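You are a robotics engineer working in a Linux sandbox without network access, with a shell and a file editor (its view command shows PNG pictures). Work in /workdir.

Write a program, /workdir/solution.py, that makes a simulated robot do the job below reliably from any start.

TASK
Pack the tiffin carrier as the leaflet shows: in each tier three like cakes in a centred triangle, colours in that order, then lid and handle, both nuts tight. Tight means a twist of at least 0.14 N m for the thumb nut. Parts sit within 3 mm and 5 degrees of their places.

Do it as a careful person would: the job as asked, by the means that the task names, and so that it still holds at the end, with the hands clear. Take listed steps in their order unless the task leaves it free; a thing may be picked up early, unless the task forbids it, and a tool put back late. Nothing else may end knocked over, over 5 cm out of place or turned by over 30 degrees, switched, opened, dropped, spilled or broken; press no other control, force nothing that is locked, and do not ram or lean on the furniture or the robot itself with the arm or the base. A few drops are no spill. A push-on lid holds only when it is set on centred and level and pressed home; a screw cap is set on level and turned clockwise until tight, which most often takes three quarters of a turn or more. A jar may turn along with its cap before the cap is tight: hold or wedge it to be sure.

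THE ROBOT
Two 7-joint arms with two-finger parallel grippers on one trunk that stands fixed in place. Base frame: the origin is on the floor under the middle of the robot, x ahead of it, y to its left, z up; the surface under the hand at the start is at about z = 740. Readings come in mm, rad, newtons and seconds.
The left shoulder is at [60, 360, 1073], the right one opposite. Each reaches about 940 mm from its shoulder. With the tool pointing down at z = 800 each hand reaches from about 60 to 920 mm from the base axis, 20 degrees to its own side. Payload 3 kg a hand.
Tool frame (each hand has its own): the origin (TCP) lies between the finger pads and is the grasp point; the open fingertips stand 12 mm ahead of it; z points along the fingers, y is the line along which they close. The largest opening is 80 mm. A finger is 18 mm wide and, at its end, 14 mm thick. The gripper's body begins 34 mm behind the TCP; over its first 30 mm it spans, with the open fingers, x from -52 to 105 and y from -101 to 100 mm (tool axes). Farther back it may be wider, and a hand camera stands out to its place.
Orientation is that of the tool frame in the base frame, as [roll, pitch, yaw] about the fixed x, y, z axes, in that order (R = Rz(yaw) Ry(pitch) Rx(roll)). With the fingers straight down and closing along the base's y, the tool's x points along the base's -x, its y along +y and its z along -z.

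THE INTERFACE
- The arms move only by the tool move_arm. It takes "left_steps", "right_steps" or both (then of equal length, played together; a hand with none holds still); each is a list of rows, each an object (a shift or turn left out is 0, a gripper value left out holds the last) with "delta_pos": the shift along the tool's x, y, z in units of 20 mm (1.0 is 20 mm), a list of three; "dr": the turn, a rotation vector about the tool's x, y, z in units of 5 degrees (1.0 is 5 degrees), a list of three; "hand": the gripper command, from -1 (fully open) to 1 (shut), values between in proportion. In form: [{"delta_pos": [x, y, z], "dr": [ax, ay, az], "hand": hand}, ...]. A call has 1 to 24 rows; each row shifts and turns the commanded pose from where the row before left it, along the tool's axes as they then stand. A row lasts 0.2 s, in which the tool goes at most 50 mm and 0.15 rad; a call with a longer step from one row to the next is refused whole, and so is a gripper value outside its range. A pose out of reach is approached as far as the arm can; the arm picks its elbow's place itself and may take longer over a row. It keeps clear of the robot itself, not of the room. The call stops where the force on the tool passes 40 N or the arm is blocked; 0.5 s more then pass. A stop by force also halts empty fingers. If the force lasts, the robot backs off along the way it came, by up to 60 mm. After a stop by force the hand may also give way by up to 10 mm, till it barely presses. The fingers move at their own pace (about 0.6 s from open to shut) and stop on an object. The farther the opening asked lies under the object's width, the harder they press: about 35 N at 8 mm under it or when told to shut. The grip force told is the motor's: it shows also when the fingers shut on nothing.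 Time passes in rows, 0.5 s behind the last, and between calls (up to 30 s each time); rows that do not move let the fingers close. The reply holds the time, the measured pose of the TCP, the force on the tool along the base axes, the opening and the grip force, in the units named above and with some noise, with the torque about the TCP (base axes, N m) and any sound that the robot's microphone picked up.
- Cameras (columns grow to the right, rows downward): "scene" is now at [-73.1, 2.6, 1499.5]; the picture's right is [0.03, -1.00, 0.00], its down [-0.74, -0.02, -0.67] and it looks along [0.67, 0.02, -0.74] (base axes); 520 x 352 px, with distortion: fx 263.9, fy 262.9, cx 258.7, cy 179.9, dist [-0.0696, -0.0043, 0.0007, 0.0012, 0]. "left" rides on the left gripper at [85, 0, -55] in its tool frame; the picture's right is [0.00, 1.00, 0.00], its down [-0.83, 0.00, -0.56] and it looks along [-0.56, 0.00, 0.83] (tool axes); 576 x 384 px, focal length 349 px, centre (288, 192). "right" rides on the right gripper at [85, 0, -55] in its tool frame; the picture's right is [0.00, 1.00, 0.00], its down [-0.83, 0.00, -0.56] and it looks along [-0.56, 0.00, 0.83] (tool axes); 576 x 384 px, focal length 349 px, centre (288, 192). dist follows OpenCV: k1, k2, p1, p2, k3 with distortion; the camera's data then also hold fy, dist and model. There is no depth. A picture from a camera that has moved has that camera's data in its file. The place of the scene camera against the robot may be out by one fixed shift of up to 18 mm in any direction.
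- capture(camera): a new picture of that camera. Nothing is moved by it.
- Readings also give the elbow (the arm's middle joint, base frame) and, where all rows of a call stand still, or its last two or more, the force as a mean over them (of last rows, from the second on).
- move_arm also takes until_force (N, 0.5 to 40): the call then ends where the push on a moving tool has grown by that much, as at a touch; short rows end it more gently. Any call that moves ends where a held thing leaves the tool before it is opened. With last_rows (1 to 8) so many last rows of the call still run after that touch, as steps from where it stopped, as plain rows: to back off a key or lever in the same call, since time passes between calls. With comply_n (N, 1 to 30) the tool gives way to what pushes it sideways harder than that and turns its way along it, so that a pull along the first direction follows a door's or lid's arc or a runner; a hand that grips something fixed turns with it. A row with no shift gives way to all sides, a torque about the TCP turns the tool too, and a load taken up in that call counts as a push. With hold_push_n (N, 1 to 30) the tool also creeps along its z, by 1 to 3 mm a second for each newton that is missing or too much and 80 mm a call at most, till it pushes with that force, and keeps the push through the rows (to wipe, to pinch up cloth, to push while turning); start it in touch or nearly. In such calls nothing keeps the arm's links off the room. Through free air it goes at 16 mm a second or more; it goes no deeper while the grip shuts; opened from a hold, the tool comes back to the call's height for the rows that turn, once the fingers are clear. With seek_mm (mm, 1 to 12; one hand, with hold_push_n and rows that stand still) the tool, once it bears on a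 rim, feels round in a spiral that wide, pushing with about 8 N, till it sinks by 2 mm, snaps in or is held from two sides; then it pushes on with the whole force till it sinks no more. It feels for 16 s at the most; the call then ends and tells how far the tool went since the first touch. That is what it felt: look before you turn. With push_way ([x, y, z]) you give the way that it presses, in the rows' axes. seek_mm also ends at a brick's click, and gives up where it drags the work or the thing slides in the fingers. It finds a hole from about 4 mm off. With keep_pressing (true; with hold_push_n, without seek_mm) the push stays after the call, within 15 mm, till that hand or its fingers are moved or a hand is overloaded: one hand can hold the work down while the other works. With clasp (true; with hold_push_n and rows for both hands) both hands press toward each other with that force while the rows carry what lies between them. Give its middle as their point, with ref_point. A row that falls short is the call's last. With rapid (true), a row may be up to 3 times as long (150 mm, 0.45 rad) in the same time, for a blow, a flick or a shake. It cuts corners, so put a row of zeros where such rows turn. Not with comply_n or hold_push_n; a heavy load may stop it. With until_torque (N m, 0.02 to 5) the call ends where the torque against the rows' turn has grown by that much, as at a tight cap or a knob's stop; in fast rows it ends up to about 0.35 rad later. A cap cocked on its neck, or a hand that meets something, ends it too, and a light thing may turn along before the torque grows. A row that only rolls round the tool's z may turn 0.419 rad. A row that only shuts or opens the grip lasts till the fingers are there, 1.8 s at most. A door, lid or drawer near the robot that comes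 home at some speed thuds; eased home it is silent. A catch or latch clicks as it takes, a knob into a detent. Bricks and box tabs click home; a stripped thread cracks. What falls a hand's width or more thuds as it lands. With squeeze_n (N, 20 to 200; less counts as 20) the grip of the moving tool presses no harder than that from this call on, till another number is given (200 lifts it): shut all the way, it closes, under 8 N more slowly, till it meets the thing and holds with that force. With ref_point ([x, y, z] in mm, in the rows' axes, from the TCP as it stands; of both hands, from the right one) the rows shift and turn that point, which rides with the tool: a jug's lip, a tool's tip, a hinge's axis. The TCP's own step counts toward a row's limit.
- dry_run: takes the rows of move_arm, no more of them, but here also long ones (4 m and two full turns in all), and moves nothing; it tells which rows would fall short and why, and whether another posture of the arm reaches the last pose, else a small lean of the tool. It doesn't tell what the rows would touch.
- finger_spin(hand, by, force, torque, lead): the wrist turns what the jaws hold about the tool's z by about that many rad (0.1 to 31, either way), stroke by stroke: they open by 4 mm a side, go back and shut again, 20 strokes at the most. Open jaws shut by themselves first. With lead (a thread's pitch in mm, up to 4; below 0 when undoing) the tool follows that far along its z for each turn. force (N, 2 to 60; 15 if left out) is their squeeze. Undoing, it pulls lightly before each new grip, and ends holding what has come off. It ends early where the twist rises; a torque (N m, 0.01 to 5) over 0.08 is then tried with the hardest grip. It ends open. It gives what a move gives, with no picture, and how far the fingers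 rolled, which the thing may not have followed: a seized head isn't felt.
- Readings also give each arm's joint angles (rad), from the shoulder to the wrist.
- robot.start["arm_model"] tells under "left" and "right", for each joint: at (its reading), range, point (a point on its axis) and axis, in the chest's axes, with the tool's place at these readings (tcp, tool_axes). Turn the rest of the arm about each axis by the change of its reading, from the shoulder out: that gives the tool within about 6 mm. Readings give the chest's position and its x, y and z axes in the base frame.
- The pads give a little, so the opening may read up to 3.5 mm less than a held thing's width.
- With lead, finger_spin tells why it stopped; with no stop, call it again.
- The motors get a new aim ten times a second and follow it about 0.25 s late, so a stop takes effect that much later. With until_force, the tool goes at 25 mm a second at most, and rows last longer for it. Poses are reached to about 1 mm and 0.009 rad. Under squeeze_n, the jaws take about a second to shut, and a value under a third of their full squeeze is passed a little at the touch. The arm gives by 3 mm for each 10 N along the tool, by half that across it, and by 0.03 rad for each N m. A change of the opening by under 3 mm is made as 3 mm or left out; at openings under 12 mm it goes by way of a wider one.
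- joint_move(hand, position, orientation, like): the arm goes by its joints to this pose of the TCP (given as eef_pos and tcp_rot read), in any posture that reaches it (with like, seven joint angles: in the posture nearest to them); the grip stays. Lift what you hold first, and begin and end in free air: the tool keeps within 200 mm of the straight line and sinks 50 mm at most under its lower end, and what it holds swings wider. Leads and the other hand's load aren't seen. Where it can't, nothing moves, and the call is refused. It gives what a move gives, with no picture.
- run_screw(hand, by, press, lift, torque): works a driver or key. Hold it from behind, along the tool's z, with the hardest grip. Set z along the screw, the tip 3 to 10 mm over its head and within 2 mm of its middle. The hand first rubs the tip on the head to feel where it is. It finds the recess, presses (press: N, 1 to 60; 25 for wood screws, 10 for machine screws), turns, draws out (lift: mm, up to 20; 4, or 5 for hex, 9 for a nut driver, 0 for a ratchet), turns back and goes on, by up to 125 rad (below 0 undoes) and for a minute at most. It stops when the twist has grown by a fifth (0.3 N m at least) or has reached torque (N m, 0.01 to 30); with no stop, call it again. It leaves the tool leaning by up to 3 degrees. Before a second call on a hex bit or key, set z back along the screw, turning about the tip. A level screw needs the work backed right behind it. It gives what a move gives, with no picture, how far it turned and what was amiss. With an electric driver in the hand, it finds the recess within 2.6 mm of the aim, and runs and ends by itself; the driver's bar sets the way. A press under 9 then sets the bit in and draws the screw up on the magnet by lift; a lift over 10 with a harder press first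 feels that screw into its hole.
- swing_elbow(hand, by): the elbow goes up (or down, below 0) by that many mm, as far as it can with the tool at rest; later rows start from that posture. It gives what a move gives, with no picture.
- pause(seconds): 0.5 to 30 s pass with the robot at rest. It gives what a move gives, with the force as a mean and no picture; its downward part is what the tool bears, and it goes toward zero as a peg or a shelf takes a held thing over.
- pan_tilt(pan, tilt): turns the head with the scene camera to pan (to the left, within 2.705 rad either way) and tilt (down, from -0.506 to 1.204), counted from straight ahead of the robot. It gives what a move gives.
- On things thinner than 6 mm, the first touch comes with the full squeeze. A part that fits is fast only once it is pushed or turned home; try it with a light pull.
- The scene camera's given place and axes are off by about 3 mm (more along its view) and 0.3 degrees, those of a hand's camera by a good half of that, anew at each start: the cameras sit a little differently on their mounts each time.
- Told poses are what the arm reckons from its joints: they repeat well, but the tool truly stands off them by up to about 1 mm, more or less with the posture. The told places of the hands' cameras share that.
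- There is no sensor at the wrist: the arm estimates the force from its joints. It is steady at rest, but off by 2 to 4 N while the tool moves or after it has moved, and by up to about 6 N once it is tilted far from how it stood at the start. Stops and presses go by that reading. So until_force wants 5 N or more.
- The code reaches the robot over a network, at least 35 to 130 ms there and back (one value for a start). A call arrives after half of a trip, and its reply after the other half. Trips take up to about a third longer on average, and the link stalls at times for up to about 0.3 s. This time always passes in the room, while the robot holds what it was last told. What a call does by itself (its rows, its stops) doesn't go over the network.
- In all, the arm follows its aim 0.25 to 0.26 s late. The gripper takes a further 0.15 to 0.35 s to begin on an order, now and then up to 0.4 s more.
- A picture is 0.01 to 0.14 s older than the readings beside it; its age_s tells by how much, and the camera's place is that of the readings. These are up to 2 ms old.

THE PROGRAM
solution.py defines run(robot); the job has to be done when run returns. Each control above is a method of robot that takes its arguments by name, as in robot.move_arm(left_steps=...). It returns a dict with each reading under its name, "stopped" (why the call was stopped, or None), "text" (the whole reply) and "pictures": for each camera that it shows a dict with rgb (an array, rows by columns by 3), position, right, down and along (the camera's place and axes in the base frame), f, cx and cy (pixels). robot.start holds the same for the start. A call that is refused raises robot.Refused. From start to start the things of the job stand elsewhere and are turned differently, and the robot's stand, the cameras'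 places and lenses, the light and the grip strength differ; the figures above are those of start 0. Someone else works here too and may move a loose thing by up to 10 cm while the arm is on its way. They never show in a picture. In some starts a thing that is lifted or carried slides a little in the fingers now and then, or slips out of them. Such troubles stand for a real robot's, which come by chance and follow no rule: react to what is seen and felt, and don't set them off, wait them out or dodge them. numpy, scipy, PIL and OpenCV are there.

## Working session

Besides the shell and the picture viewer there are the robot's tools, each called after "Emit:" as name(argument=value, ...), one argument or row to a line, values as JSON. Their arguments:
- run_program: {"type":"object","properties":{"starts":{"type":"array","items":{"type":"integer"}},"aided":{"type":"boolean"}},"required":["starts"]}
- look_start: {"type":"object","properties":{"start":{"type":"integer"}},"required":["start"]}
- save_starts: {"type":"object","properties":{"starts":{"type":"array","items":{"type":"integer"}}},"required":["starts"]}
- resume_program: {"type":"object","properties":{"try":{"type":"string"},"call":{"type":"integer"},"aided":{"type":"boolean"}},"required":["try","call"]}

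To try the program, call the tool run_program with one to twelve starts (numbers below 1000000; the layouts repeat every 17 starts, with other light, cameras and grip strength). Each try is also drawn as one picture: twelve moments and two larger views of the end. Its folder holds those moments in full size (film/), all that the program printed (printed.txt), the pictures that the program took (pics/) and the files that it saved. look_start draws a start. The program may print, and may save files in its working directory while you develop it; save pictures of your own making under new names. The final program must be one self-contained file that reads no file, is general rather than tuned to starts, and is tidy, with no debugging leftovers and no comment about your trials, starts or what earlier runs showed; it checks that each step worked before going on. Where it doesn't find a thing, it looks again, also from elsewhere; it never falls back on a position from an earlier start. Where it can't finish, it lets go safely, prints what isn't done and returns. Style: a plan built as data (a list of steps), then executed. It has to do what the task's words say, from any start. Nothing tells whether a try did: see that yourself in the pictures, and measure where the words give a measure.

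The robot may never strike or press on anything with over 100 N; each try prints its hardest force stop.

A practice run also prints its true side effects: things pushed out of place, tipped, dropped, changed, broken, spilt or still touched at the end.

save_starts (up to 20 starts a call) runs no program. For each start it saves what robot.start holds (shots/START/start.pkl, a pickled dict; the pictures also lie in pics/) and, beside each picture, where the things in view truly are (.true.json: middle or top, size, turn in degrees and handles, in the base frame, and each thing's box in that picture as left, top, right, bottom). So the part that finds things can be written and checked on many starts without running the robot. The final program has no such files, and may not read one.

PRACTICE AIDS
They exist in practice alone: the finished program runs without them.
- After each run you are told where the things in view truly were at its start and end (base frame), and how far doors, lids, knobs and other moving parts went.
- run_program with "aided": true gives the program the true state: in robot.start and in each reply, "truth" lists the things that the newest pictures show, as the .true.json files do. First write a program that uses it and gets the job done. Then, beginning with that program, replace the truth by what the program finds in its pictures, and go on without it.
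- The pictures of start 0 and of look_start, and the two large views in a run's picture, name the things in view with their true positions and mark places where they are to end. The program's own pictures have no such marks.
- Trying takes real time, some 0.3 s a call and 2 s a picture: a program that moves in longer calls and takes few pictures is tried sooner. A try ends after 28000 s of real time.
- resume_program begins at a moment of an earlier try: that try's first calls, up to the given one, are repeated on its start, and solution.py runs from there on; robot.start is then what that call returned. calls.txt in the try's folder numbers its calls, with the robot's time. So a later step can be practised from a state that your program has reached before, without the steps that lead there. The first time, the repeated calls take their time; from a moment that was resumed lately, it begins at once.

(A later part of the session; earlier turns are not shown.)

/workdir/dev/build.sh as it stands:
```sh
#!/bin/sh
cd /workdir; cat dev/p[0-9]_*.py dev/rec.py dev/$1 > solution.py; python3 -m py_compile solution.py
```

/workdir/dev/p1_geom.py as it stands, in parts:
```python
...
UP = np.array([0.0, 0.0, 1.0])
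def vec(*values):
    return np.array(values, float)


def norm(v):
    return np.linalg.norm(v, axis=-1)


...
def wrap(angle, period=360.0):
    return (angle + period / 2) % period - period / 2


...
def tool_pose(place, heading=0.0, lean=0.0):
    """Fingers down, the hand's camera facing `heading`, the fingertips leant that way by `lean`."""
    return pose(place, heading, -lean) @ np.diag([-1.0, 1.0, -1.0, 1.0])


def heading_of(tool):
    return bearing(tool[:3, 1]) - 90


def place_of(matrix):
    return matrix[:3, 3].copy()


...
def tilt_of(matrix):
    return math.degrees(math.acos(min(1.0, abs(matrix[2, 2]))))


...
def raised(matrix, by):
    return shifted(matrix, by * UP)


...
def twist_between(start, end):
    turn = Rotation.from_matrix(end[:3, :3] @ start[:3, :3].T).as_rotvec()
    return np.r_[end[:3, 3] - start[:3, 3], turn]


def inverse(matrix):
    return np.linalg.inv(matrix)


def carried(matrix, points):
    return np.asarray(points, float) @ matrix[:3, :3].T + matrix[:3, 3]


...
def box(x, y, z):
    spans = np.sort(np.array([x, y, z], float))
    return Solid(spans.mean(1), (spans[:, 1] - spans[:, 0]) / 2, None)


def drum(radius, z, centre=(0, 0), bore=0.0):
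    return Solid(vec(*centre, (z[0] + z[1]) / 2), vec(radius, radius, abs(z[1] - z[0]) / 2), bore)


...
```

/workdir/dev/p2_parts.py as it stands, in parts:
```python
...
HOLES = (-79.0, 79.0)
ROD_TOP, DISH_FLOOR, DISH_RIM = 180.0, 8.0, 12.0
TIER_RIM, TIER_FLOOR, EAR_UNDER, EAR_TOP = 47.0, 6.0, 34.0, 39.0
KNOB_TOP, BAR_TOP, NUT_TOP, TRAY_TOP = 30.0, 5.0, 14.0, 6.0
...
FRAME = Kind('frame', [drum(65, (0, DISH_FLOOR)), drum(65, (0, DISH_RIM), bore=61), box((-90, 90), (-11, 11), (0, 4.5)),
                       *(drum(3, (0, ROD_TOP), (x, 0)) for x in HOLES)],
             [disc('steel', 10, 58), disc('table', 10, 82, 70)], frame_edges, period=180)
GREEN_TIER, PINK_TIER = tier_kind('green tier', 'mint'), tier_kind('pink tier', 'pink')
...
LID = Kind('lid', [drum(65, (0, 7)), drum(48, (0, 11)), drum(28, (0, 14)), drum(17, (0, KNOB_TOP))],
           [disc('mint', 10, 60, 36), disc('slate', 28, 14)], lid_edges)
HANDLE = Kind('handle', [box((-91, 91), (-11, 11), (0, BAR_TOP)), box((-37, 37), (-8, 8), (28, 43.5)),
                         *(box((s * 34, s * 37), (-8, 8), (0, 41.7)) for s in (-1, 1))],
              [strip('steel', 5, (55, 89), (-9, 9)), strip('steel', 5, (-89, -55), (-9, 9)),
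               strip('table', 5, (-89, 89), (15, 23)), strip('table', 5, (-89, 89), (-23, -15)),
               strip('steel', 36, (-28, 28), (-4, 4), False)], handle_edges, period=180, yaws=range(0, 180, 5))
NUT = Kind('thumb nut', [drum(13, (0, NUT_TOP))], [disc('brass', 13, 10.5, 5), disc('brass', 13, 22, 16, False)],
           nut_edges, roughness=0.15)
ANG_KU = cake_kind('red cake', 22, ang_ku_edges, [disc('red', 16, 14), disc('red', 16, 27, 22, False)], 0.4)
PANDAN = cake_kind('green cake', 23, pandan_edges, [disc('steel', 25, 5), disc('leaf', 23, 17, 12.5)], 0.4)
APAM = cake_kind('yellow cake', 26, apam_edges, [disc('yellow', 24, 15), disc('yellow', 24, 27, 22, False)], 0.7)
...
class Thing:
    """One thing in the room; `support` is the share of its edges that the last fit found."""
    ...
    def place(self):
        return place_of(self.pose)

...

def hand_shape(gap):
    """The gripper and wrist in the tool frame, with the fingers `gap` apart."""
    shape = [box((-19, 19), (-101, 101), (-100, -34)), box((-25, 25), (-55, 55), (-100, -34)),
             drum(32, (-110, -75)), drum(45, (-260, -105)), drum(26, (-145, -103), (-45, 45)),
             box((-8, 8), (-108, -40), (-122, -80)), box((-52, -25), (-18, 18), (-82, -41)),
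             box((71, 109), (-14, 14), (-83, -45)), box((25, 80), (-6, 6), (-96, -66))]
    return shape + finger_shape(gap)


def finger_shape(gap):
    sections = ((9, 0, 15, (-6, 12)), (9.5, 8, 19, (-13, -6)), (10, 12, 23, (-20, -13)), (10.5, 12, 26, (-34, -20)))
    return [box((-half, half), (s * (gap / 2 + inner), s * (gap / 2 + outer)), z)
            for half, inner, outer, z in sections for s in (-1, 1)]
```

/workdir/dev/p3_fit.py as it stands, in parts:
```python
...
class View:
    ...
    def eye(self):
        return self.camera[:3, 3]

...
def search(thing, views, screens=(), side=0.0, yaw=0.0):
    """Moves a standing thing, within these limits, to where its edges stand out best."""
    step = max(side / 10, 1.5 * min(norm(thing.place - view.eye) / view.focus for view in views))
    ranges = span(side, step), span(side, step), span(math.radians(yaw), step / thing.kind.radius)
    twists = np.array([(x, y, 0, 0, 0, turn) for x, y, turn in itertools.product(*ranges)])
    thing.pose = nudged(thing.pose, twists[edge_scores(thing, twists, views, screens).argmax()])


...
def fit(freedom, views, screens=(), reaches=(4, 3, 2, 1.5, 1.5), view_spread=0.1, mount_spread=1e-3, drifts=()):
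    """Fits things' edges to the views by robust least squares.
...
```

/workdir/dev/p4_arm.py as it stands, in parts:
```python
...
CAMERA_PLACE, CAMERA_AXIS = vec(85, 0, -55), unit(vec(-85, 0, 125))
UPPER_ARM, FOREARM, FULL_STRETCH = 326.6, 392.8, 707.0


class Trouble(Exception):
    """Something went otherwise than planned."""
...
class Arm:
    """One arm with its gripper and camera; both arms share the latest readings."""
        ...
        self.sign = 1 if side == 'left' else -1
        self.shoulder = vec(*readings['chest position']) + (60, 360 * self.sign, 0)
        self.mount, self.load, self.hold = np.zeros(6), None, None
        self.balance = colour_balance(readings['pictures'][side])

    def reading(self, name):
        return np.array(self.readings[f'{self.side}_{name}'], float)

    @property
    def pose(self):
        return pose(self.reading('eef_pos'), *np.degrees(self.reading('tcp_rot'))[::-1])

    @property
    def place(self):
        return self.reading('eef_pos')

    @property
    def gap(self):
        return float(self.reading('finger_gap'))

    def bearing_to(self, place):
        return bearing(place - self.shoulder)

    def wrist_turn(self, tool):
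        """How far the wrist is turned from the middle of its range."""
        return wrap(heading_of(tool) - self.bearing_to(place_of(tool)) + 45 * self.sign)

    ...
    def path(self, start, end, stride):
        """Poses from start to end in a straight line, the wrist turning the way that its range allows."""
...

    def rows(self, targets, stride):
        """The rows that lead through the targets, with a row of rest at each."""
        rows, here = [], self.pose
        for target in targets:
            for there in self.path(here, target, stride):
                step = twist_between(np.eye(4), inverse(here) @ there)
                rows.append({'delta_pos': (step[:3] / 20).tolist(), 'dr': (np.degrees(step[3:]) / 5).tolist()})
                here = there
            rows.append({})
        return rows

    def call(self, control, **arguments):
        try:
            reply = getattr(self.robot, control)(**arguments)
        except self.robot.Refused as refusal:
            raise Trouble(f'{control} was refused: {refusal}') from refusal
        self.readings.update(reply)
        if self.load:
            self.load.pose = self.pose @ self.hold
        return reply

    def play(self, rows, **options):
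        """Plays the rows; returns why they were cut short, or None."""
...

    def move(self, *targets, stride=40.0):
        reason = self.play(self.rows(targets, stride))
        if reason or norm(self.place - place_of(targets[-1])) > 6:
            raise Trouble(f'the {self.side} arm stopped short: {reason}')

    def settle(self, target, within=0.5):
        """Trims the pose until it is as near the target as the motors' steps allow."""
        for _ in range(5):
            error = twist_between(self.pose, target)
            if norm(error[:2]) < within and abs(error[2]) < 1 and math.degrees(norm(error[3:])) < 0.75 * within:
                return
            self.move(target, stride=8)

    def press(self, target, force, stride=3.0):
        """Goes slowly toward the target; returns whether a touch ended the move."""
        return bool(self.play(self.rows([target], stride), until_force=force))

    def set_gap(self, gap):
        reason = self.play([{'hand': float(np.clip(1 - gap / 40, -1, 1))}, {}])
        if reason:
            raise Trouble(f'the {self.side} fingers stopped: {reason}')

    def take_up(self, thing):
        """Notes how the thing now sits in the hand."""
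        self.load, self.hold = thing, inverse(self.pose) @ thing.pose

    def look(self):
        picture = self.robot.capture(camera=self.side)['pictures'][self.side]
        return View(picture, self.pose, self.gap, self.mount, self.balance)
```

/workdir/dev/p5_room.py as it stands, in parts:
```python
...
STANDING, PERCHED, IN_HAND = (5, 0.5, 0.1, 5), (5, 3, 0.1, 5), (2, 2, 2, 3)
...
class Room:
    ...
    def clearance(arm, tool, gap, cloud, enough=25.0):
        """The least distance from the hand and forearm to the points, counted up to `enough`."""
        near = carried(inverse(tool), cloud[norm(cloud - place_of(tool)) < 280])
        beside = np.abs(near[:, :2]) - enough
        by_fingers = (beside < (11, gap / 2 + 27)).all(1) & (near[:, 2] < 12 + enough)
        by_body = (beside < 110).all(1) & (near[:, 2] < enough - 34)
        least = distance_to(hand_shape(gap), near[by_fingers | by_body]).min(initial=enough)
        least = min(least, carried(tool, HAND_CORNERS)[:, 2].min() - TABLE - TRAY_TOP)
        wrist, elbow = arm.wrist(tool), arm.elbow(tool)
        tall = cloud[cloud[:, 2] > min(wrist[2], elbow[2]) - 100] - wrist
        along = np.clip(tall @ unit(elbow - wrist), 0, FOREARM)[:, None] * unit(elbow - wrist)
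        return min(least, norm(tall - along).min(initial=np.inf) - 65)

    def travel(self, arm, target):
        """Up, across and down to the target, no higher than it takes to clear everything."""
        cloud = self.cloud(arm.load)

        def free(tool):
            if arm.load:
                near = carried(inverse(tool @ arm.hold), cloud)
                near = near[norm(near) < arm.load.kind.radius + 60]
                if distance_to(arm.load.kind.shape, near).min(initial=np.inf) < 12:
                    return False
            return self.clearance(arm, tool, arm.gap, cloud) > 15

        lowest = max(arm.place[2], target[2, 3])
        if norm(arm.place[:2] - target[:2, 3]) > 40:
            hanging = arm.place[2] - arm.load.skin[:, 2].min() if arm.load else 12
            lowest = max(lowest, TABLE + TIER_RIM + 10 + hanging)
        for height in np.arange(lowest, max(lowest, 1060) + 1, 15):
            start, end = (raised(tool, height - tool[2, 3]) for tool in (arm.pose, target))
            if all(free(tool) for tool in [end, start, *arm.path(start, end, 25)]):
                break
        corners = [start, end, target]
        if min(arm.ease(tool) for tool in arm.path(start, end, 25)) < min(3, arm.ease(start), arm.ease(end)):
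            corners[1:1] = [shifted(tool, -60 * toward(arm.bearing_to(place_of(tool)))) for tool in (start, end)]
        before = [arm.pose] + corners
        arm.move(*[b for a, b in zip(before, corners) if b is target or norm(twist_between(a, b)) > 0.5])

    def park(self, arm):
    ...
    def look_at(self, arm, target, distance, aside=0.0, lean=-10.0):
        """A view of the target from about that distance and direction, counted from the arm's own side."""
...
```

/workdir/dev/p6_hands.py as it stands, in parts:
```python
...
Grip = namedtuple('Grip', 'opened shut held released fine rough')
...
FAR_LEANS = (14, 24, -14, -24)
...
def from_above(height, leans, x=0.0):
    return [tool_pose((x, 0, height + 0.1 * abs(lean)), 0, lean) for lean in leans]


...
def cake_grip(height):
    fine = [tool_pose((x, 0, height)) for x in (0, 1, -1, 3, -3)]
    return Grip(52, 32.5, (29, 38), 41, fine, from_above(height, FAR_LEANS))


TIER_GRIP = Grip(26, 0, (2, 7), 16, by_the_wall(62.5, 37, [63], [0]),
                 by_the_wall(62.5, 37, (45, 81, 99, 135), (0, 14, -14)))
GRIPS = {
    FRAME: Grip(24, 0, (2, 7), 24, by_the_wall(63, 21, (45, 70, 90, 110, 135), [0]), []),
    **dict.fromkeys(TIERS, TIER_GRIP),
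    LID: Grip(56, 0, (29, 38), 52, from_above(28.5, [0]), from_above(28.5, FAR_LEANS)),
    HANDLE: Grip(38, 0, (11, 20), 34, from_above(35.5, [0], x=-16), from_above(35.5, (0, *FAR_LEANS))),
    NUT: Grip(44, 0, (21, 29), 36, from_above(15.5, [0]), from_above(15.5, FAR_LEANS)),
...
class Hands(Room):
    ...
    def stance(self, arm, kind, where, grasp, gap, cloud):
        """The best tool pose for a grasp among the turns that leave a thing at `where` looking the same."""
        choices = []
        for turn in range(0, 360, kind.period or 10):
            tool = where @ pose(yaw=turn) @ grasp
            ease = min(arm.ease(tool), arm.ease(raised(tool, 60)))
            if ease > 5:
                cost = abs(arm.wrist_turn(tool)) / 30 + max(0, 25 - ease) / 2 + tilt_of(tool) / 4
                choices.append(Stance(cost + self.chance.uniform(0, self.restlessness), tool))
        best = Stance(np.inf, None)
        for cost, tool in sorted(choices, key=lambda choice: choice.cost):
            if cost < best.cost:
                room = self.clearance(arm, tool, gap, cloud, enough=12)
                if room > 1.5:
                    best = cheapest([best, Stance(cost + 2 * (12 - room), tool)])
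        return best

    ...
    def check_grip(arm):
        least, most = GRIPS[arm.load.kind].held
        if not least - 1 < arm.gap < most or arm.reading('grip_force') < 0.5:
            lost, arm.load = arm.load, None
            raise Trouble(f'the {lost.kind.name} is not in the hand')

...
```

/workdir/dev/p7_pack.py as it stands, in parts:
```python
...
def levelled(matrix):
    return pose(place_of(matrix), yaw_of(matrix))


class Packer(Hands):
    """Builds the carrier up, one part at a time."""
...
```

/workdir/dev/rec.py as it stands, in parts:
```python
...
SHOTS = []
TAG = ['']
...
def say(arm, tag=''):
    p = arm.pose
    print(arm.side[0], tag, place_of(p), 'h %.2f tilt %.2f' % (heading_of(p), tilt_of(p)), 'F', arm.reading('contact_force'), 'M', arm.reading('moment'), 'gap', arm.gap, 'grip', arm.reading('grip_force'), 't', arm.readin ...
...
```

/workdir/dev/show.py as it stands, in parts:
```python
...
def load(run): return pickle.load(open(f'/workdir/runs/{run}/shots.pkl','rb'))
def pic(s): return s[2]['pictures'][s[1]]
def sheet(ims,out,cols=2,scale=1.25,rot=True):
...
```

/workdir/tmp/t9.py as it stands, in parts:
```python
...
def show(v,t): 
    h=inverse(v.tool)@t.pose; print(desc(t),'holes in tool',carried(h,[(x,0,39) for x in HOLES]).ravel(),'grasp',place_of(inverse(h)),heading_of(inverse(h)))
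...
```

Emit:
run_program(
  starts=[0],
  aided=true,
)

```text
start 0: the program ran to its end; ended at 171 s after 88 calls; force stops 0; side effects: tingkat red0 is still touched; picture: runs/013_start0/film.png
truly, at the start (base frame, mm): tiffin frame middle [643.0, 101.0, 830.0], turned -92.0 degrees; tiffin tier middle [695.0, 310.0, 763.0], turned -78.0 degrees; ang ku cake middle [422.0, 40.0, 751.0], turned -162.0 degrees; ang ku cake middle [785.0, -260.0, 751.0], turned -114.0 degrees; ang ku cake middle [414.0, -215.0, 751.0], turned -58.0 degrees; tiffin tier middle [718.0, -113.0, 763.0], turned -94.0 degrees; pandan cup cake middle [573.0, -229.0, 757.0], turned -112.0 degrees; pandan cup cake middle [417.0, -132.0, 751.0], turned 4.0 degrees; pandan cup cake middle [685.0, -339.0, 751.0], turned 87.0 degrees; tiffin tier middle [828.0, 552.0, 763.0], turned -171.0 degrees; apam cake middle [416.0, 145.0, 753.0], turned 149.0 degrees; apam cake middle [717.0, -273.0, 753.0], turned 84.0 degrees; apam cake middle [537.0, -60.0, 759.0], turned -111.0 degrees; tiffin lid middle [493.0, 315.0, 755.0], turned -117.0 degrees; tiffin handle middle [503.0, 95.0, 762.0], turned -110.0 degrees; thumb nut middle [859.0, 350.0, 747.0], turned 42.0 degrees
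truly, at the end (base frame, mm): tiffin frame middle [643.0, 101.0, 830.0], turned -92.0 degrees; tiffin tier middle [642.0, 101.0, 771.0], turned -91.0 degrees; ang ku cake middle [423.0, 40.0, 751.0], turned -164.0 degrees; ang ku cake middle [785.0, -260.0, 751.0], turned -114.0 degrees; ang ku cake middle [414.0, -215.0, 751.0], turned -58.0 degrees; tiffin tier middle [718.0, -113.0, 763.0], turned -94.0 degrees; pandan cup cake middle [573.0, -229.0, 757.0], turned -112.0 degrees; pandan cup cake middle [417.0, -132.0, 751.0], turned 4.0 degrees; pandan cup cake middle [685.0, -339.0, 751.0], turned 87.0 degrees; tiffin tier middle [828.0, 552.0, 763.0], turned -171.0 degrees; apam cake middle [416.0, 145.0, 753.0], turned 149.0 degrees; apam cake middle [717.0, -273.0, 753.0], turned 84.0 degrees; apam cake middle [537.0, -60.0, 759.0], turned -111.0 degrees; tiffin lid middle [493.0, 315.0, 755.0], turned -117.0 degrees; tiffin handle middle [503.0, 95.0, 762.0], turned -110.0 degrees; thumb nut middle [743.0, -332.0, 747.0], turned 87.0 degrees
[]
right [ 1.01 -1.21  0.09] [-0.02 -0.02 -0.16] [643.04 101.72 739.71] -91.68336782909124 0.9229607250755287
left [ 2.3  -0.98 -1.27] [ 0.18  0.03 -0.06] [642.13 102.05 739.62] -91.62631849839858 0.9590457256461232
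[21] 112s l under gap 25.8 grip 0.0 Fz 2.0 green tier [694.12 311.01 739.59] in hand [ -0.63 -61.88  86.79] tilt 0.1 sup 0.98/678
[21] 117s l taken gap 2.7 grip 34.9 Fz 0.4 green tier [694.12 311.01 740.  ] in hand [  0.07 -61.93  37.2 ] tilt 0.1 sup 0.98/678
        5.09
[22] 122s l sight gap 2.7 grip 35.4 Fz -1.2 green tier [642.61 102.33 933.92] in hand [  0.07 -61.93  37.2 ] tilt 0.2 sup 0.98/678
        green tier [642.25 102.11 934.46] in hand [  0.03 -62.36  36.67] tilt 0.7 sup 0.94/217
        green tier [642.08 102.61 933.74] in hand [  0.55 -62.3   37.38] tilt 0.2 sup 0.93/218
[22] 129s l aligned gap 2.7 grip 34.9 Fz -0.7 [ 0.42 -0.36  0.05 -0.04  0.56  0.01]
[22] 131s l engaged gap 2.7 grip 35.3 Fz -0.8 False
[23] 131s l sight gap 2.7 grip 35.3 Fz -0.8 green tier [642.05 101.76 879.  ] in hand [  0.03 -62.36  36.67] tilt 0.3 sup 0.98/678
        green tier [642.09 101.15 879.53] in hand [ -0.54 -62.58  36.13] tilt 0.6 sup 0.93/215
        green tier [641.99 101.39 879.17] in hand [ -0.28 -62.57  36.49] tilt 0.4 sup 0.93/216
[23] 145s l seated gap 2.7 grip 34.5 Fz 1.1 [0.56 0.96 9.9 ]
{'name': 'tiffin tier', 'centre': [642.0, 101.0, 771.0], 'size': [178.0, 129.0, 47.0], 'yaw': -91.0, 'tilt': 0, 'foot_top_z': [748.0, 795.0]}
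[25] 162s l under gap 51.7 grip 0.2 Fz 0.8 red cake [421.94  40.34 738.97] in hand [-0.65 -0.57 67.54] tilt 0.0 sup 1.00/135
TROUBLE the left fingers stopped: stopped in row 2 (left hand): the held thing left the tool; the commanded pose is now the measured one
```

```bash
cd /workdir; ls -la --time-style=full-iso runs/012_start0 runs/013_start0 runs/011_start0| cut -c30-; python3 - <<'E'
p='/workdir/dev/p4_arm.py'; s=open(p).read()
a=s.index('    def rows(self'); b=s.index('    def call(self')
s=s[:a]+'''    def rows(self, target, stride):
        """The rows that lead to the target, and a row of rest."""
        poses = [self.pose, *self.path(self.pose, target, stride)]
        steps = [twist_between(np.eye(4), inverse(here) @ there) for here, there in zip(poses, poses[1:])]
        return [{'delta_pos': (s[:3] / 20).tolist(), 'dr': (np.degrees(s[3:]) / 5).tolist()} for s in steps] + [{}]

'''+s[b:]
a=s.index('    def move(self'); b=s.index('    def settle(self')
s=s[:a]+'''    def move(self, target, stride=40.0):
        for _ in range(4):
            reason = self.play(self.rows(target, stride))
            if not (reason and LOAD_ALARM in reason and self.holding):
                break
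        if reason or norm(self.place - place_of(target)) > 6:
            raise Trouble(f'the {self.side} arm stopped short: {reason}')

'''+s[b:]
a=s.index('    def press(self'); b=s.index('    def take_up(self')
s=s[:a]+'''    def press(self, target, force, stride=3.0):
        """Goes slowly toward the target; returns whether a touch ended the move."""
        return bool(self.play(self.rows(target, stride), until_force=force))

    def set_gap(self, gap):
        for _ in range(3):
            reason = self.play([{'hand': float(np.clip(1 - gap / 40, -1, 1))}, {}])
            if not reason:
                return
            if LOAD_ALARM not in reason:
                break
        raise Trouble(f'the {self.side} fingers stopped: {reason}')

'''+s[b:]
s=s.replace('''    def bearing_to(self''','''    @property
    def holding(self):
        """Whether the readings show something between the fingers."""
        return self.gap > 1.2 and self.reading('grip_force') > 0.6

    def bearing_to(self''')
s=s.replace("UPPER_ARM, FOREARM, FULL_STRETCH = 326.6, 392.8, 707.0\n","UPPER_ARM, FOREARM, FULL_STRETCH = 326.6, 392.8, 707.0\nLOAD_ALARM = 'held thing left'\n")
open(p,'w').write(s)
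p='/workdir/dev/p5_room.py'; s=open(p).read()
s=s.replace('''        before = [arm.pose] + corners
        arm.move(*[b for a, b in zip(before, corners) if b is target or norm(twist_between(a, b)) > 0.5])
''','''        for corner in corners:
            if norm(twist_between(arm.pose, corner) * (1, 1, 1, 100, 100, 100)) > 2.5:
                arm.move(corner)
''')
open(p,'w').write(s)
p='/workdir/dev/p6_hands.py'; s=open(p).read()
s=s.replace("if not least - 1 < arm.gap < most or arm.reading('grip_force') < 0.5:","if not (arm.holding and least < arm.gap < most):")
s=s.replace("Grip(26, 0, (2, 7), 16","Grip(26, 0, (1.2, 7), 16").replace("Grip(24, 0, (2, 7)","Grip(24, 0, (1.2, 7)").replace("(29, 38), 41","(28, 38), 41")
open(p,'w').write(s)
p='/workdir/dev/rec.py'; s=open(p).read()
s+='''CALLS = []
_call = Arm.call
def _logged(self, control, **a):
    r = _call(self, control, **a)
    rows = a.get(self.side + '_steps', [])
    CALLS.append('[%d] %.1f %s %s n%d %s %s -> %s h %.1f t %.1f F %s M %s gap %.1f grip %.1f %s' % (len(SHOTS) - 1, r['time'], self.side[0], control, len(rows), [round(40 - 40 * x['hand'], 1) for x in rows if 'hand' in x] or '', {k: v for k, v in a.items() if 'steps' not in k} or '', self.place, heading_of(self.pose), tilt_of(self.pose), self.reading('contact_force'), self.reading('moment'), self.gap, self.reading('grip_force'), (r['stopped'] or '')[:110]))
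    return r
Arm.call = _logged
def save():
    pickle.dump(SHOTS, open('shots.pkl', 'wb')); open('log.txt', 'w').write('\\n'.join(CALLS) + '\\n')
'''
open(p,'w').write(s)
E
dev/build.sh e3.py
```

```text
 4096 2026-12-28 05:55:07.238126938 +0000 .
 4096 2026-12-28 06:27:21.654208528 +0000 ..
 1537 1970-01-01 00:00:00.000000000 +0000 calls.txt
 4096 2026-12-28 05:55:07.226126937 +0000 film
37562 1970-01-01 00:00:00.000000000 +0000 film.png
 4096 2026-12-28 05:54:19.099633888 +0000 pics
 2365 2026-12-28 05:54:40.126125794 +0000 printed.txt
40209 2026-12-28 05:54:40.126125794 +0000 shots.pkl
54448 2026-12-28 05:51:51.993708239 +0000 solution.py



 4096 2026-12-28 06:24:21.398200925 +0000 .
 4096 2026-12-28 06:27:21.654208528 +0000 ..
19533 1970-01-01 00:00:00.000000000 +0000 calls.txt
 4096 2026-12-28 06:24:21.306200921 +0000 film
23077 1970-01-01 00:00:00.000000000 +0000 film.png
12288 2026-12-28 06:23:26.139750527 +0000 pics
 1337 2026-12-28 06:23:32.882198879 +0000 printed.txt
01090 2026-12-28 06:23:32.922198881 +0000 shots.pkl
61903 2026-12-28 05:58:35.318135714 +0000 solution.py



 4096 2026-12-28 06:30:40.166216901 +0000 .
 4096 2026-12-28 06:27:21.654208528 +0000 ..
 1671 1970-01-01 00:00:00.000000000 +0000 calls.txt
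 4096 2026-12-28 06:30:40.146216900 +0000 film
39255 1970-01-01 00:00:00.000000000 +0000 film.png
 4096 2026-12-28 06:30:11.640099373 +0000 pics
 1732 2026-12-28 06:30:18.677088487 +0000 printed.txt
99550 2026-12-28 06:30:18.682215995 +0000 shots.pkl
62659 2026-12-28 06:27:21.664792068 +0000 solution.py
```

Emit:
run_program(
  starts=[0],
  aided=true,
)

```text
start 0: the program ran to its end; ended at 187 s after 109 calls; force stops 0; side effects: tingkat red2 is still touched; tingkat frame is still touched; picture: runs/014_start0/film.png
truly, at the start (base frame, mm): tiffin frame middle [643.0, 101.0, 830.0], turned -92.0 degrees; tiffin tier middle [695.0, 310.0, 763.0], turned -78.0 degrees; ang ku cake middle [422.0, 40.0, 751.0], turned -162.0 degrees; ang ku cake middle [785.0, -260.0, 751.0], turned -114.0 degrees; ang ku cake middle [414.0, -215.0, 751.0], turned -58.0 degrees; tiffin tier middle [718.0, -113.0, 763.0], turned -94.0 degrees; pandan cup cake middle [573.0, -229.0, 757.0], turned -112.0 degrees; pandan cup cake middle [417.0, -132.0, 751.0], turned 4.0 degrees; pandan cup cake middle [685.0, -339.0, 751.0], turned 87.0 degrees; tiffin tier middle [828.0, 552.0, 763.0], turned -171.0 degrees; apam cake middle [416.0, 145.0, 753.0], turned 149.0 degrees; apam cake middle [717.0, -273.0, 753.0], turned 84.0 degrees; apam cake middle [537.0, -60.0, 759.0], turned -111.0 degrees; tiffin lid middle [493.0, 315.0, 755.0], turned -117.0 degrees; tiffin handle middle [503.0, 95.0, 762.0], turned -110.0 degrees; thumb nut middle [859.0, 350.0, 747.0], turned 42.0 degrees
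truly, at the end (base frame, mm): tiffin frame middle [641.0, 103.0, 830.0], turned -89.0 degrees; tiffin tier middle [641.0, 102.0, 771.0], turned -89.0 degrees; ang ku cake middle [422.0, 40.0, 751.0], turned -162.0 degrees; ang ku cake middle [785.0, -260.0, 751.0], turned -114.0 degrees; ang ku cake middle [668.0, 100.0, 820.0], turned 93.0 degrees; tiffin tier middle [718.0, -113.0, 763.0], turned -94.0 degrees; pandan cup cake middle [573.0, -229.0, 757.0], turned -112.0 degrees; pandan cup cake middle [417.0, -132.0, 751.0], turned 4.0 degrees; pandan cup cake middle [685.0, -339.0, 751.0], turned 87.0 degrees; tiffin tier middle [828.0, 552.0, 763.0], turned -171.0 degrees; apam cake middle [416.0, 145.0, 753.0], turned 149.0 degrees; apam cake middle [717.0, -273.0, 753.0], turned 84.0 degrees; apam cake middle [537.0, -60.0, 759.0], turned -111.0 degrees; tiffin lid middle [493.0, 315.0, 755.0], turned -117.0 degrees; tiffin handle middle [503.0, 95.0, 762.0], turned -110.0 degrees; thumb nut middle [743.0, -332.0, 747.0], turned 87.0 degrees
[]
right [ 0.99 -1.11  0.12] [-0.03 -0.03 -0.13] [642.99 101.81 739.7 ] -91.72711218610954 0.9285445656261753
left [ 2.23 -0.91 -1.3 ] [ 0.19  0.04 -0.04] [642.29 102.03 739.71] -91.62374636662693 0.9646123260437376
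[21] 114s l under gap 25.8 grip 0.0 Fz 0.2 green tier [694.38 310.84 739.65] in hand [  0.6  -61.28  86.43] tilt 0.1 sup 0.98/670
[21] 120s l taken gap 2.7 grip 34.9 Fz 1.9 green tier [694.38 310.84 740.  ] in hand [ -0.05 -62.41  37.52] tilt 0.1 sup 0.98/670
        5.24
[22] 126s l sight gap 2.7 grip 34.9 Fz 0.0 green tier [642.35 100.96 933.3 ] in hand [ -0.05 -62.41  37.52] tilt 0.1 sup 0.98/670
        green tier [642.65 100.49 934.44] in hand [ -0.61 -62.35  36.39] tilt 0.6 sup 0.91/210
        green tier [642.58 100.66 934.17] in hand [ -0.42 -62.33  36.65] tilt 0.4 sup 0.92/212
[22] 130s l aligned gap 2.7 grip 35.4 Fz -1.8 [-0.15  0.04  0.46  0.11  0.12  0.01]
[22] 132s l engaged gap 2.7 grip 34.3 Fz -0.5 False
[23] 132s l sight gap 2.7 grip 34.3 Fz -0.5 green tier [641.84 101.6  879.19] in hand [ -0.61 -62.35  36.39] tilt 0.2 sup 0.98/670
        green tier [641.64 101.37 879.66] in hand [ -0.73 -62.63  35.91] tilt 0.6 sup 0.91/210
        green tier [640.45 101.25 880.01] in hand [ -0.34 -63.76  35.57] tilt 1.2 sup 0.91/211
[23] 143s l seated gap 2.7 grip 35.0 Fz 1.0 [0.55 0.61 9.87]
{'name': 'tiffin tier', 'centre': [643.0, 101.0, 771.0], 'size': [178.0, 129.0, 47.0], 'yaw': -92.0, 'tilt': 0, 'foot_top_z': [748.0, 795.0]}
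[25] 165s l under gap 51.7 grip 0.0 Fz 2.9 red cake [ 413.6  -214.35  738.99] in hand [-0.46 -0.34 66.71] tilt 0.0 sup 1.00/134
[25] 175s l taken gap 33.3 grip 2.8 Fz 2.5 red cake [ 413.6  -214.35  740.  ] in hand [-1.01 -0.14 18.9 ] tilt 0.0 sup 1.00/134
        23.25
[26] 184s l sight gap 33.3 grip 3.2 Fz 1.6 red cake [668.97 100.67 931.9 ] in hand [-1.01 -0.14 18.9 ] tilt 0.3 sup 1.00/134
        red cake [669.7  101.47 930.25] in hand [-1.73  0.69 20.54] tilt 0.3 sup 0.90/43
        red cake [671.07 101.26 929.15] in hand [-3.11  0.53 21.63] tilt 0.3 sup 0.90/45
[27] 186s l sight gap 33.3 grip 3.3 Fz 1.4 red cake [668.41 100.5  807.56] in hand [-1.73  0.69 20.54] tilt 0.1 sup 1.00/134
        red cake [669.07 100.74 806.72] in hand [-2.38  0.95 21.38] tilt 0.1 sup 0.51/25
        red cake [678.12  99.97 796.27] in hand [-11.47   0.5   31.81] tilt 0.1 sup 0.69/41
TROUBLE the carrier is not where it was
```

```bash
cd /workdir; tail -14 runs/014_start0/log.txt | cut -c1-220; ls runs/014_start0/film; python3 - <<'E'
import cv2,glob,numpy as np
exec(open('/workdir/dev/show.py').read().split("if __name__")[0])
sh=load('014_start0')
f=sorted(glob.glob('runs/014_start0/film/*'))
ims=[(i,pic(sh[i])['rgb']) for i in (26,27)]
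sheet(ims,'tmp/s.png',2,1.3)
E
```

```text
[24] 162.1 l move_arm n19   -> [ 415.5 -214.5  868.6] h -150.1 t 0.2 F [ 0.2 -1.4  2.9] M [-0.13  0.01 -0.18] gap 79.9 grip 0.0 
[24] 163.3 l move_arm n3   -> [ 414.1 -213.6  805.6] h -150.0 t 0.3 F [-0.6  0.   2.7] M [ 0.06 -0.05 -0.01] gap 79.9 grip 0.0 
[24] 164.9 l move_arm n2 [52.0]  -> [ 414.4 -214.4  805.7] h -150.0 t 0.2 F [-1.1  0.   2.9] M [ 0.05 -0.15  0.09] gap 51.7 grip 0.0 
[25] 166.5 l move_arm n4   -> [ 415.  -213.6  787.5] h -150.0 t 0.2 F [-0.5 -1.   2.8] M [ 0.04 -0.05  0.03] gap 51.7 grip 0.0 
[25] 169.4 l move_arm n11  {'until_force': 8} -> [ 413.9 -213.9  758.4] h -150.0 t 0.5 F [0.7 0.4 1.7] M [-0.25  0.09  0.16] gap 51.7 grip 0.0 
[25] 170.4 l move_arm n2   -> [ 413.9 -213.9  758.3] h -150.0 t 0.2 F [0.7 0.3 1.8] M [-0.05  0.04  0.1 ] gap 51.7 grip 0.0 
[25] 171.4 l move_arm n2   -> [ 415.1 -214.4  759.8] h -150.0 t 0.3 F [0.2 0.6 1.9] M [-0.2   0.17  0.03] gap 51.7 grip 0.0 
[25] 172.4 l move_arm n2   -> [ 414.2 -213.3  759.1] h -150.0 t 0.2 F [-0.2  0.3  2.2] M [-0.1   0.15 -0.02] gap 51.7 grip 0.0 
[25] 173.4 l move_arm n2   -> [ 414.5 -214.1  758.9] h -150.0 t 0.2 F [-0.4  0.2  2.5] M [-0.11  0.06 -0.09] gap 51.7 grip 0.1 
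[25] 175.3 l move_arm n2 [32.5]  -> [ 414.5 -214.   758.9] h -150.0 t 0.2 F [-0.3  0.3  2.5] M [-0.12  0.04 -0.1 ] gap 33.3 grip 2.8 
[25] 176.8 l move_arm n4   -> [ 414.9 -214.   783.3] h -150.0 t 0.2 F [0.4 1.1 1.7] M [-0.23  0.01 -0.01] gap 33.3 grip 3.2 
[25] 178.7 l move_arm n6   -> [ 414.8 -213.7  953.1] h -150.0 t 0.2 F [-0.4 -1.6  0.5] M [ 0.24 -0.16 -0.2 ] gap 33.3 grip 2.9 
[25] 183.5 l move_arm n21   -> [668.1 100.9 950.8] h -1.7 t 0.5 F [ 0.3 -1.8  1.6] M [0.02 0.11 0.13] gap 33.3 grip 3.2 
[26] 186.4 l move_arm n10   -> [666.7  99.9 828.1] h -1.9 t 0.1 F [ 0.1 -2.1  1.4] M [ 0.21  0.02 -0.3 ] gap 33.3 grip 3.3 
00_0s.png
01_12s.png
02_40s.png
03_53s.png
04_68s.png
05_84s.png
06_107s.png
07_120s.png
08_136s.png
09_146s.png
10_172s.png
11_187s.png
```

View /workdir/tmp/s.png

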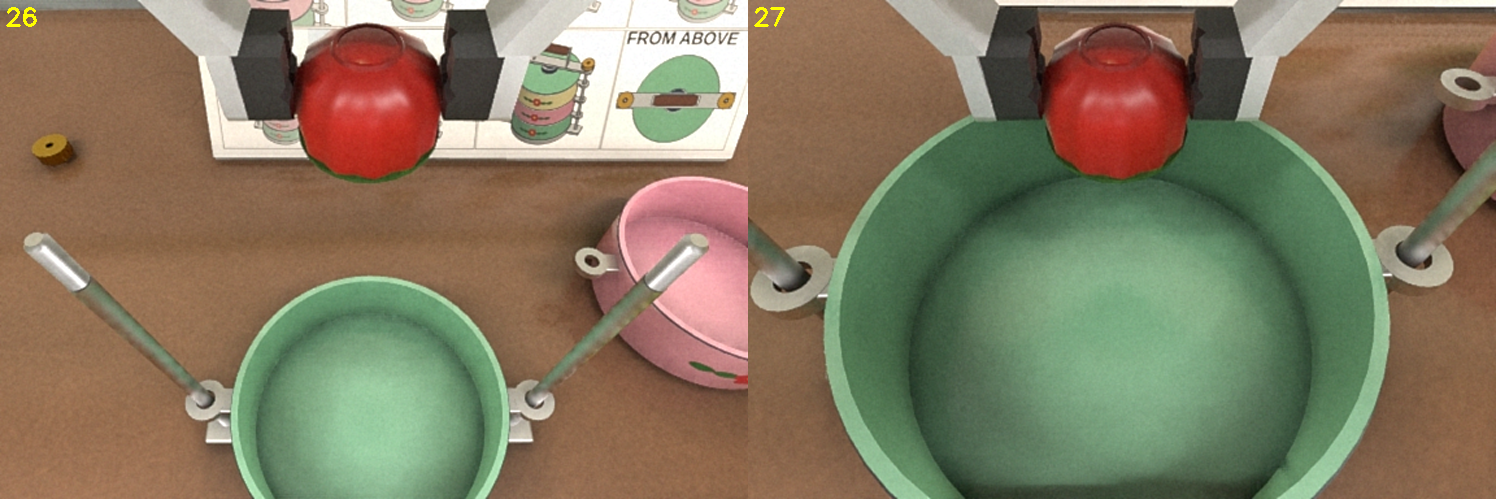

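```bash
cd /workdir; cat > dev/e4.py <<'E'
def run(robot):
    H = Packer(robot); L, R = H.arms
    L.mount = np.r_[2.26, -0.95, -1.3, np.radians([.19, .03, -.06])]
    try:
        R.move(tool_pose((450, -520, 1110)))
        frame = Thing(FRAME, pose((642.3, 102, 740), 88.4))
        for d in (42, 52, 64, 80, 100, 125, 150):
            for side in (1, -1):
                f = levelled(frame.pose); z = 180 - d
                at = lambda v, z: f @ tool_pose((0, -side * v, z), -90)
                L.move(at(48, 200)); L.move(at(48, z)); L.move(at(28, z), stride=5); L.move(at(16, z), stride=1.5)
                TAG[0] = 'body %d %d' % (d, side); v = L.look()
                t = [t for t in SHOTS[-1][2]['truth'] if 'frame' in t['name']][0]
                frame.pose = pose((*t['centre'][:2], 740), 88 + wrap(t['yaw'] - 88, 180))
                search(frame, [v], side=4, yaw=2); fit({frame: (2, .5, 1, 1)}, [v])
                print(d, side, carried(inverse(L.pose) @ frame.pose, [(x, 0, h) for x in HOLES for h in (180, z + 34)])[:, :2].ravel(), 'tilt %.1f sup %.2f' % (tilt_of(frame.pose), frame.support), t['tilt'])
                L.move(at(48, z), stride=8); L.move(at(48, 200))
                v = L.look(); frame.pose = levelled(frame.pose); search(frame, [v], side=5, yaw=2); fit({frame: STANDING}, [v])
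        tier = Thing(GREEN_TIER, pose((694.3, 310.9, 740), -78))
        L.move(tool_pose((695, 311, 960))); L.set_gap(41)
        L.move(tool_pose((695, 311, 800))); L.press(tool_pose((695, 311, 745)), 6, 1.5); say(L, 'floor')
        for depth in (10, 15, 19, 22, 25):
            for side in (1, -1):
                c = tier.place
                at = lambda r: tool_pose(c + vec(side * r, 0, 47 - depth), 0)
                L.move(at(0), stride=10); L.move(at(22), stride=8); L.move(at(42), stride=2)
                TAG[0] = 'finger %d %d' % (depth, side); v = L.look()
                t = min([t for t in SHOTS[-1][2]['truth'] if 'tier' in t['name']], key=lambda t: norm(t['centre'] - c))
                tier.pose = pose((*t['centre'][:2], 740), t['yaw']); fit({tier: (2, .5, .5, 1)}, [v], reaches=(6, 4, 3, 2, 1.5))
                print(depth, side, place_of(inverse(L.pose) @ tier.pose), '%.2f' % tier.support, L.gap, t['centre'][0] - L.place[0], t['tilt'])
        L.move(raised(L.pose, 80)); L.move(tool_pose((600, 420, 840))); L.move(tool_pose((600, 420, 765))); L.press(tool_pose((600, 420, 745)), 6, 1.5); say(L, 'table')
    except Trouble as e:
        print('TROUBLE', e)
    finally:
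        save()
E
dev/build.sh e4.py
```

```text
(no output)
```

Emit:
run_program(
  starts=[0],
  aided=true,
)

```text
start 0: the program ran to its end; ended at 237 s after 162 calls; force stops 0; side effects: none; picture: runs/015_start0/film.png
truly, at the start (base frame, mm): tiffin frame middle [643.0, 101.0, 830.0], turned -92.0 degrees; tiffin tier middle [695.0, 310.0, 763.0], turned -78.0 degrees; ang ku cake middle [422.0, 40.0, 751.0], turned -162.0 degrees; ang ku cake middle [785.0, -260.0, 751.0], turned -114.0 degrees; ang ku cake middle [414.0, -215.0, 751.0], turned -58.0 degrees; tiffin tier middle [718.0, -113.0, 763.0], turned -94.0 degrees; pandan cup cake middle [573.0, -229.0, 757.0], turned -112.0 degrees; pandan cup cake middle [417.0, -132.0, 751.0], turned 4.0 degrees; pandan cup cake middle [685.0, -339.0, 751.0], turned 87.0 degrees; tiffin tier middle [828.0, 552.0, 763.0], turned -171.0 degrees; apam cake middle [416.0, 145.0, 753.0], turned 149.0 degrees; apam cake middle [717.0, -273.0, 753.0], turned 84.0 degrees; apam cake middle [537.0, -60.0, 759.0], turned -111.0 degrees; tiffin lid middle [493.0, 315.0, 755.0], turned -117.0 degrees; tiffin handle middle [503.0, 95.0, 762.0], turned -110.0 degrees; thumb nut middle [859.0, 350.0, 747.0], turned 42.0 degrees
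truly, at the end (base frame, mm): tiffin frame middle [638.0, 123.0, 830.0], turned -91.0 degrees; tiffin tier middle [693.0, 314.0, 763.0], turned -83.0 degrees; ang ku cake middle [422.0, 40.0, 751.0], turned -162.0 degrees; ang ku cake middle [785.0, -260.0, 751.0], turned -114.0 degrees; ang ku cake middle [414.0, -215.0, 751.0], turned -58.0 degrees; tiffin tier middle [718.0, -113.0, 763.0], turned -94.0 degrees; pandan cup cake middle [573.0, -229.0, 757.0], turned -112.0 degrees; pandan cup cake middle [417.0, -132.0, 751.0], turned 4.0 degrees; pandan cup cake middle [685.0, -339.0, 751.0], turned 87.0 degrees; apam cake middle [416.0, 145.0, 753.0], turned 149.0 degrees; apam cake middle [717.0, -273.0, 753.0], turned 84.0 degrees; apam cake middle [537.0, -60.0, 759.0], turned -111.0 degrees; tiffin lid middle [493.0, 315.0, 755.0], turned -117.0 degrees; tiffin handle middle [503.0, 95.0, 762.0], turned -110.0 degrees; thumb nut middle [743.0, -332.0, 747.0], turned 87.0 degrees; toasted coconut jar middle [1000.0, 560.0, 790.0], turned -78.0 degrees
42 1 [ 21.34 -78.66  21.31 -78.68  22.23  79.34  22.2   79.32] tilt 0.2 sup 0.94 0
42 -1 [-19.82 -78.04 -19.82 -78.06 -20.18  79.96 -20.18  79.94] tilt 0.3 sup 0.94 0
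52 1 [ 21.3  -78.46  21.14 -78.57  22.84  79.53  22.68  79.42] tilt 0.1 sup 0.92 0
52 -1 [-20.21 -78.96 -20.26 -78.92 -20.8   79.04 -20.85  79.08] tilt 0.3 sup 0.92 0
64 1 [ 21.59 -78.34  21.49 -78.48  23.81  79.64  23.71  79.5 ] tilt 0.1 sup 0.91 0
64 -1 [-20.54 -79.39 -20.6  -79.44 -22.19  78.6  -22.26  78.55] tilt 0.3 sup 0.91 0
80 1 [ 22.46 -79.02  21.97 -78.93  25.45  78.95  24.96  79.05] tilt 0.3 sup 0.95 0
80 -1 [-20.69 -78.99 -20.45 -79.05 -23.95  78.98 -23.71  78.92] tilt 0.1 sup 0.92 0
100 1 [ 23.06 -75.9   22.44 -75.97  32.54  81.81  31.91  81.74] tilt 0.3 sup 0.97 0
100 -1 [-20.09 -76.03 -20.11 -76.09 -31.54  81.55 -31.56  81.49] tilt 0.1 sup 0.94 0
125 1 [ 23.15 -75.48  22.65 -75.67  34.98  82.07  34.48  81.88] tilt 0.1 sup 0.97 0
125 -1 [-20.6  -75.91 -20.38 -75.9  -35.42  81.39 -35.2   81.4 ] tilt 0.1 sup 0.99 0
150 1 [ 22.04 -75.57  22.28 -76.21  34.53  81.93  34.77  81.3 ] tilt 0.2 sup 0.95 0
150 -1 [-22.14 -75.17 -21.3  -75.47 -37.05  82.13 -36.21  81.82] tilt 0.4 sup 0.96 0
l floor [696.3 310.7 760.2] h -0.02 tilt 0.15 F [-0.2  0.   2.9] M [-0.13  0.02  0.07] gap 41.1 grip 0.0 t 168.8 stopped in row 11 (left hand): the force on the tool changed by as much as was asked; the commanded pose now lies on the row's line, as far along as t
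10 1 [39.26  0.44 37.52] 1.00 41.1 -38.700000000000045 0
10 -1 [-38.14   0.84  37.4 ] 0.88 41.1 38.200000000000045 0
15 1 [36.02  0.64 32.07] 1.00 40.8 -35.89999999999998 0
15 -1 [-35.5   -0.1   30.88] 0.92 41.1 35.60000000000002 0
19 1 [33.36 -0.2  28.37] 0.00 40.8 -33.5 0
19 -1 [-33.84   0.61  27.85] 0.92 41.1 34.60000000000002 0
22 1 [31.75 -0.69 25.14] 0.00 40.8 -31.700000000000045 0
22 -1 [-32.59   0.18  26.05] 0.93 40.8 32.89999999999998 0
25 1 [30.54  0.77 22.34] 0.00 41.1 -30.5 0
25 -1 [-30.61   0.47  22.21] 0.97 41.1 30.600000000000023 0
l table [600.3 420.3 752. ] h -0.21 tilt 0.23 F [ 0.6 -1.   2.1] M [ 0.12 -0.03  0.05] gap 41.1 grip 0.1 t 237.0 stopped in row 12 (left hand): the force on the tool changed by as much as was asked; the commanded pose now lies on the row's line, as far along as t
```

```bash
cd /workdir; python3 - <<'E'
p='/workdir/dev/p2_parts.py'; s=open(p).read()
a=s.index('def hand_shape(gap)')
s=s[:a]+'''def hand_shape(gap):
    """The gripper and wrist in the tool frame, with the fingers `gap` apart."""
    shape = [box((-18.5, 18.5), (-101, 101), (-100, -34)), box((-22, 22), (0, 101), (-100, -55)),
             box((-26, 26), (-55, 55), (-100, -34)), drum(34, (-110, -65)), drum(45, (-260, -100)),
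             box((-32, 32), (0, 92), (-160, -88)), box((-39, 39), (0, 55), (-160, -95)), drum(26, (-145, -103), (-45, 45)),
             box((-8, 8), (-108, -40), (-122, -80)), box((-52, -25), (-18, 18), (-82, -41)),
             box((71, 109), (-14, 14), (-83, -45)), box((25, 80), (-6, 6), (-96, -66))]
    return shape + finger_shape(gap)


def finger_shape(gap):
    sections = ((9, 0, 15, (-7, 12)), (9.5, 6, 19, (-14, -7)), (10, 10, 22.5, (-21, -14)), (10.5, 12, 26, (-34, -21)))
    return [box((-half, half), (s * (gap / 2 + inner), s * (gap / 2 + outer)), z)
            for half, inner, outer, z in sections for s in (-1, 1)]
'''
s=s.replace("TIER_RIM, TIER_FLOOR, EAR_UNDER, EAR_TOP = 47.0, 6.0","TIER_RIM, TIER_FLOOR, EAR_UNDER, EAR_TOP = 47.0, 8.0")
open(p,'w').write(s)
p='/workdir/dev/p5_room.py'; s=open(p).read()
s=s.replace("min(initial=np.inf) - 65)","min(initial=np.inf) - 56)")
open(p,'w').write(s)
p='/workdir/dev/p6_hands.py'; s=open(p).read()
s=s.replace("fine = [tool_pose((x, 0, height)) for x in (0, 1, -1, 3, -3)]\n    return Grip(52, 32.5, (28, 38), 41, fine, from_above(height, FAR_LEANS))",
"return Grip(52, 32.5, (28, 38), 41, from_above(height, (0, 7, -7)), from_above(height, FAR_LEANS))")
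s=s.replace("cost = abs(arm.wrist_turn(tool)) / 30 + max(0, 25 - ease) / 2 + tilt_of(tool) / 4",
"across = max(0, -arm.sign * tool[1, 3])\n                cost = abs(arm.wrist_turn(tool)) / 30 + max(0, 25 - ease) / 2 + tilt_of(tool) / 4 + across / 50")
open(p,'w').write(s)
E
cat > dev/e5.py <<'E'
def run(robot):
    H = Packer(robot); L, R = H.arms
    L.mount = np.r_[2.26, -0.95, -1.3, np.radians([.19, .03, -.06])]
    R.mount = np.r_[1.0, -1.15, 0.1, np.radians([-.03, -.02, -.14])]
    H.things = [Thing(FRAME, pose((642.3, 102, 740), 88.4))] + [Thing(GREEN_TIER, pose(p)) for p in ((695, 310, 740), (718, -113, 740))]
    try:
        for arm, kind, p, yaw, heads in ((R, ANG_KU, (414, -215), 0, [20]), (R, PANDAN, (417, -132), 0, [10]), (L, APAM, (416, 145), 0, [-10]), (R, NUT, (743, -332), 0, [0]), (L, LID, (493, 315), 0, [-20]), (L, HANDLE, (503, 95), 70, [0])):
            t = Thing(kind, pose((*p, 740), yaw)); H.things.append(t); TAG[0] = kind.name
            big = kind in (LID, HANDLE)
            for dist, aside, lean in ((130, 60, -20), (130, -30, 10), (130, -120, -25), (200, -170, -5), (200, -60, -30)):
                H.look_at(arm, t.place + 12 * UP, dist + 60 * big, aside * arm.sign, lean)
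            grip = GRIPS[kind]; g = t.pose @ pose(yaw=heads[0] + 180 * (kind is HANDLE)) @ grip.fine[0]
            H.travel(arm, raised(g, 50)); arm.set_gap(grip.opened); arm.look()
            arm.move(raised(g, 20)); arm.press(g, 8); arm.look(); arm.set_gap(grip.shut); arm.look(); say(arm, kind.name)
            arm.move(raised(g, 40), stride=10); arm.look(); arm.move(g, stride=8); arm.set_gap(grip.released); arm.move(raised(g, 60))
    except Trouble as e:
        print('TROUBLE', e)
    finally:
        save()
E
dev/build.sh e5.py
```

```text
(no output)
```

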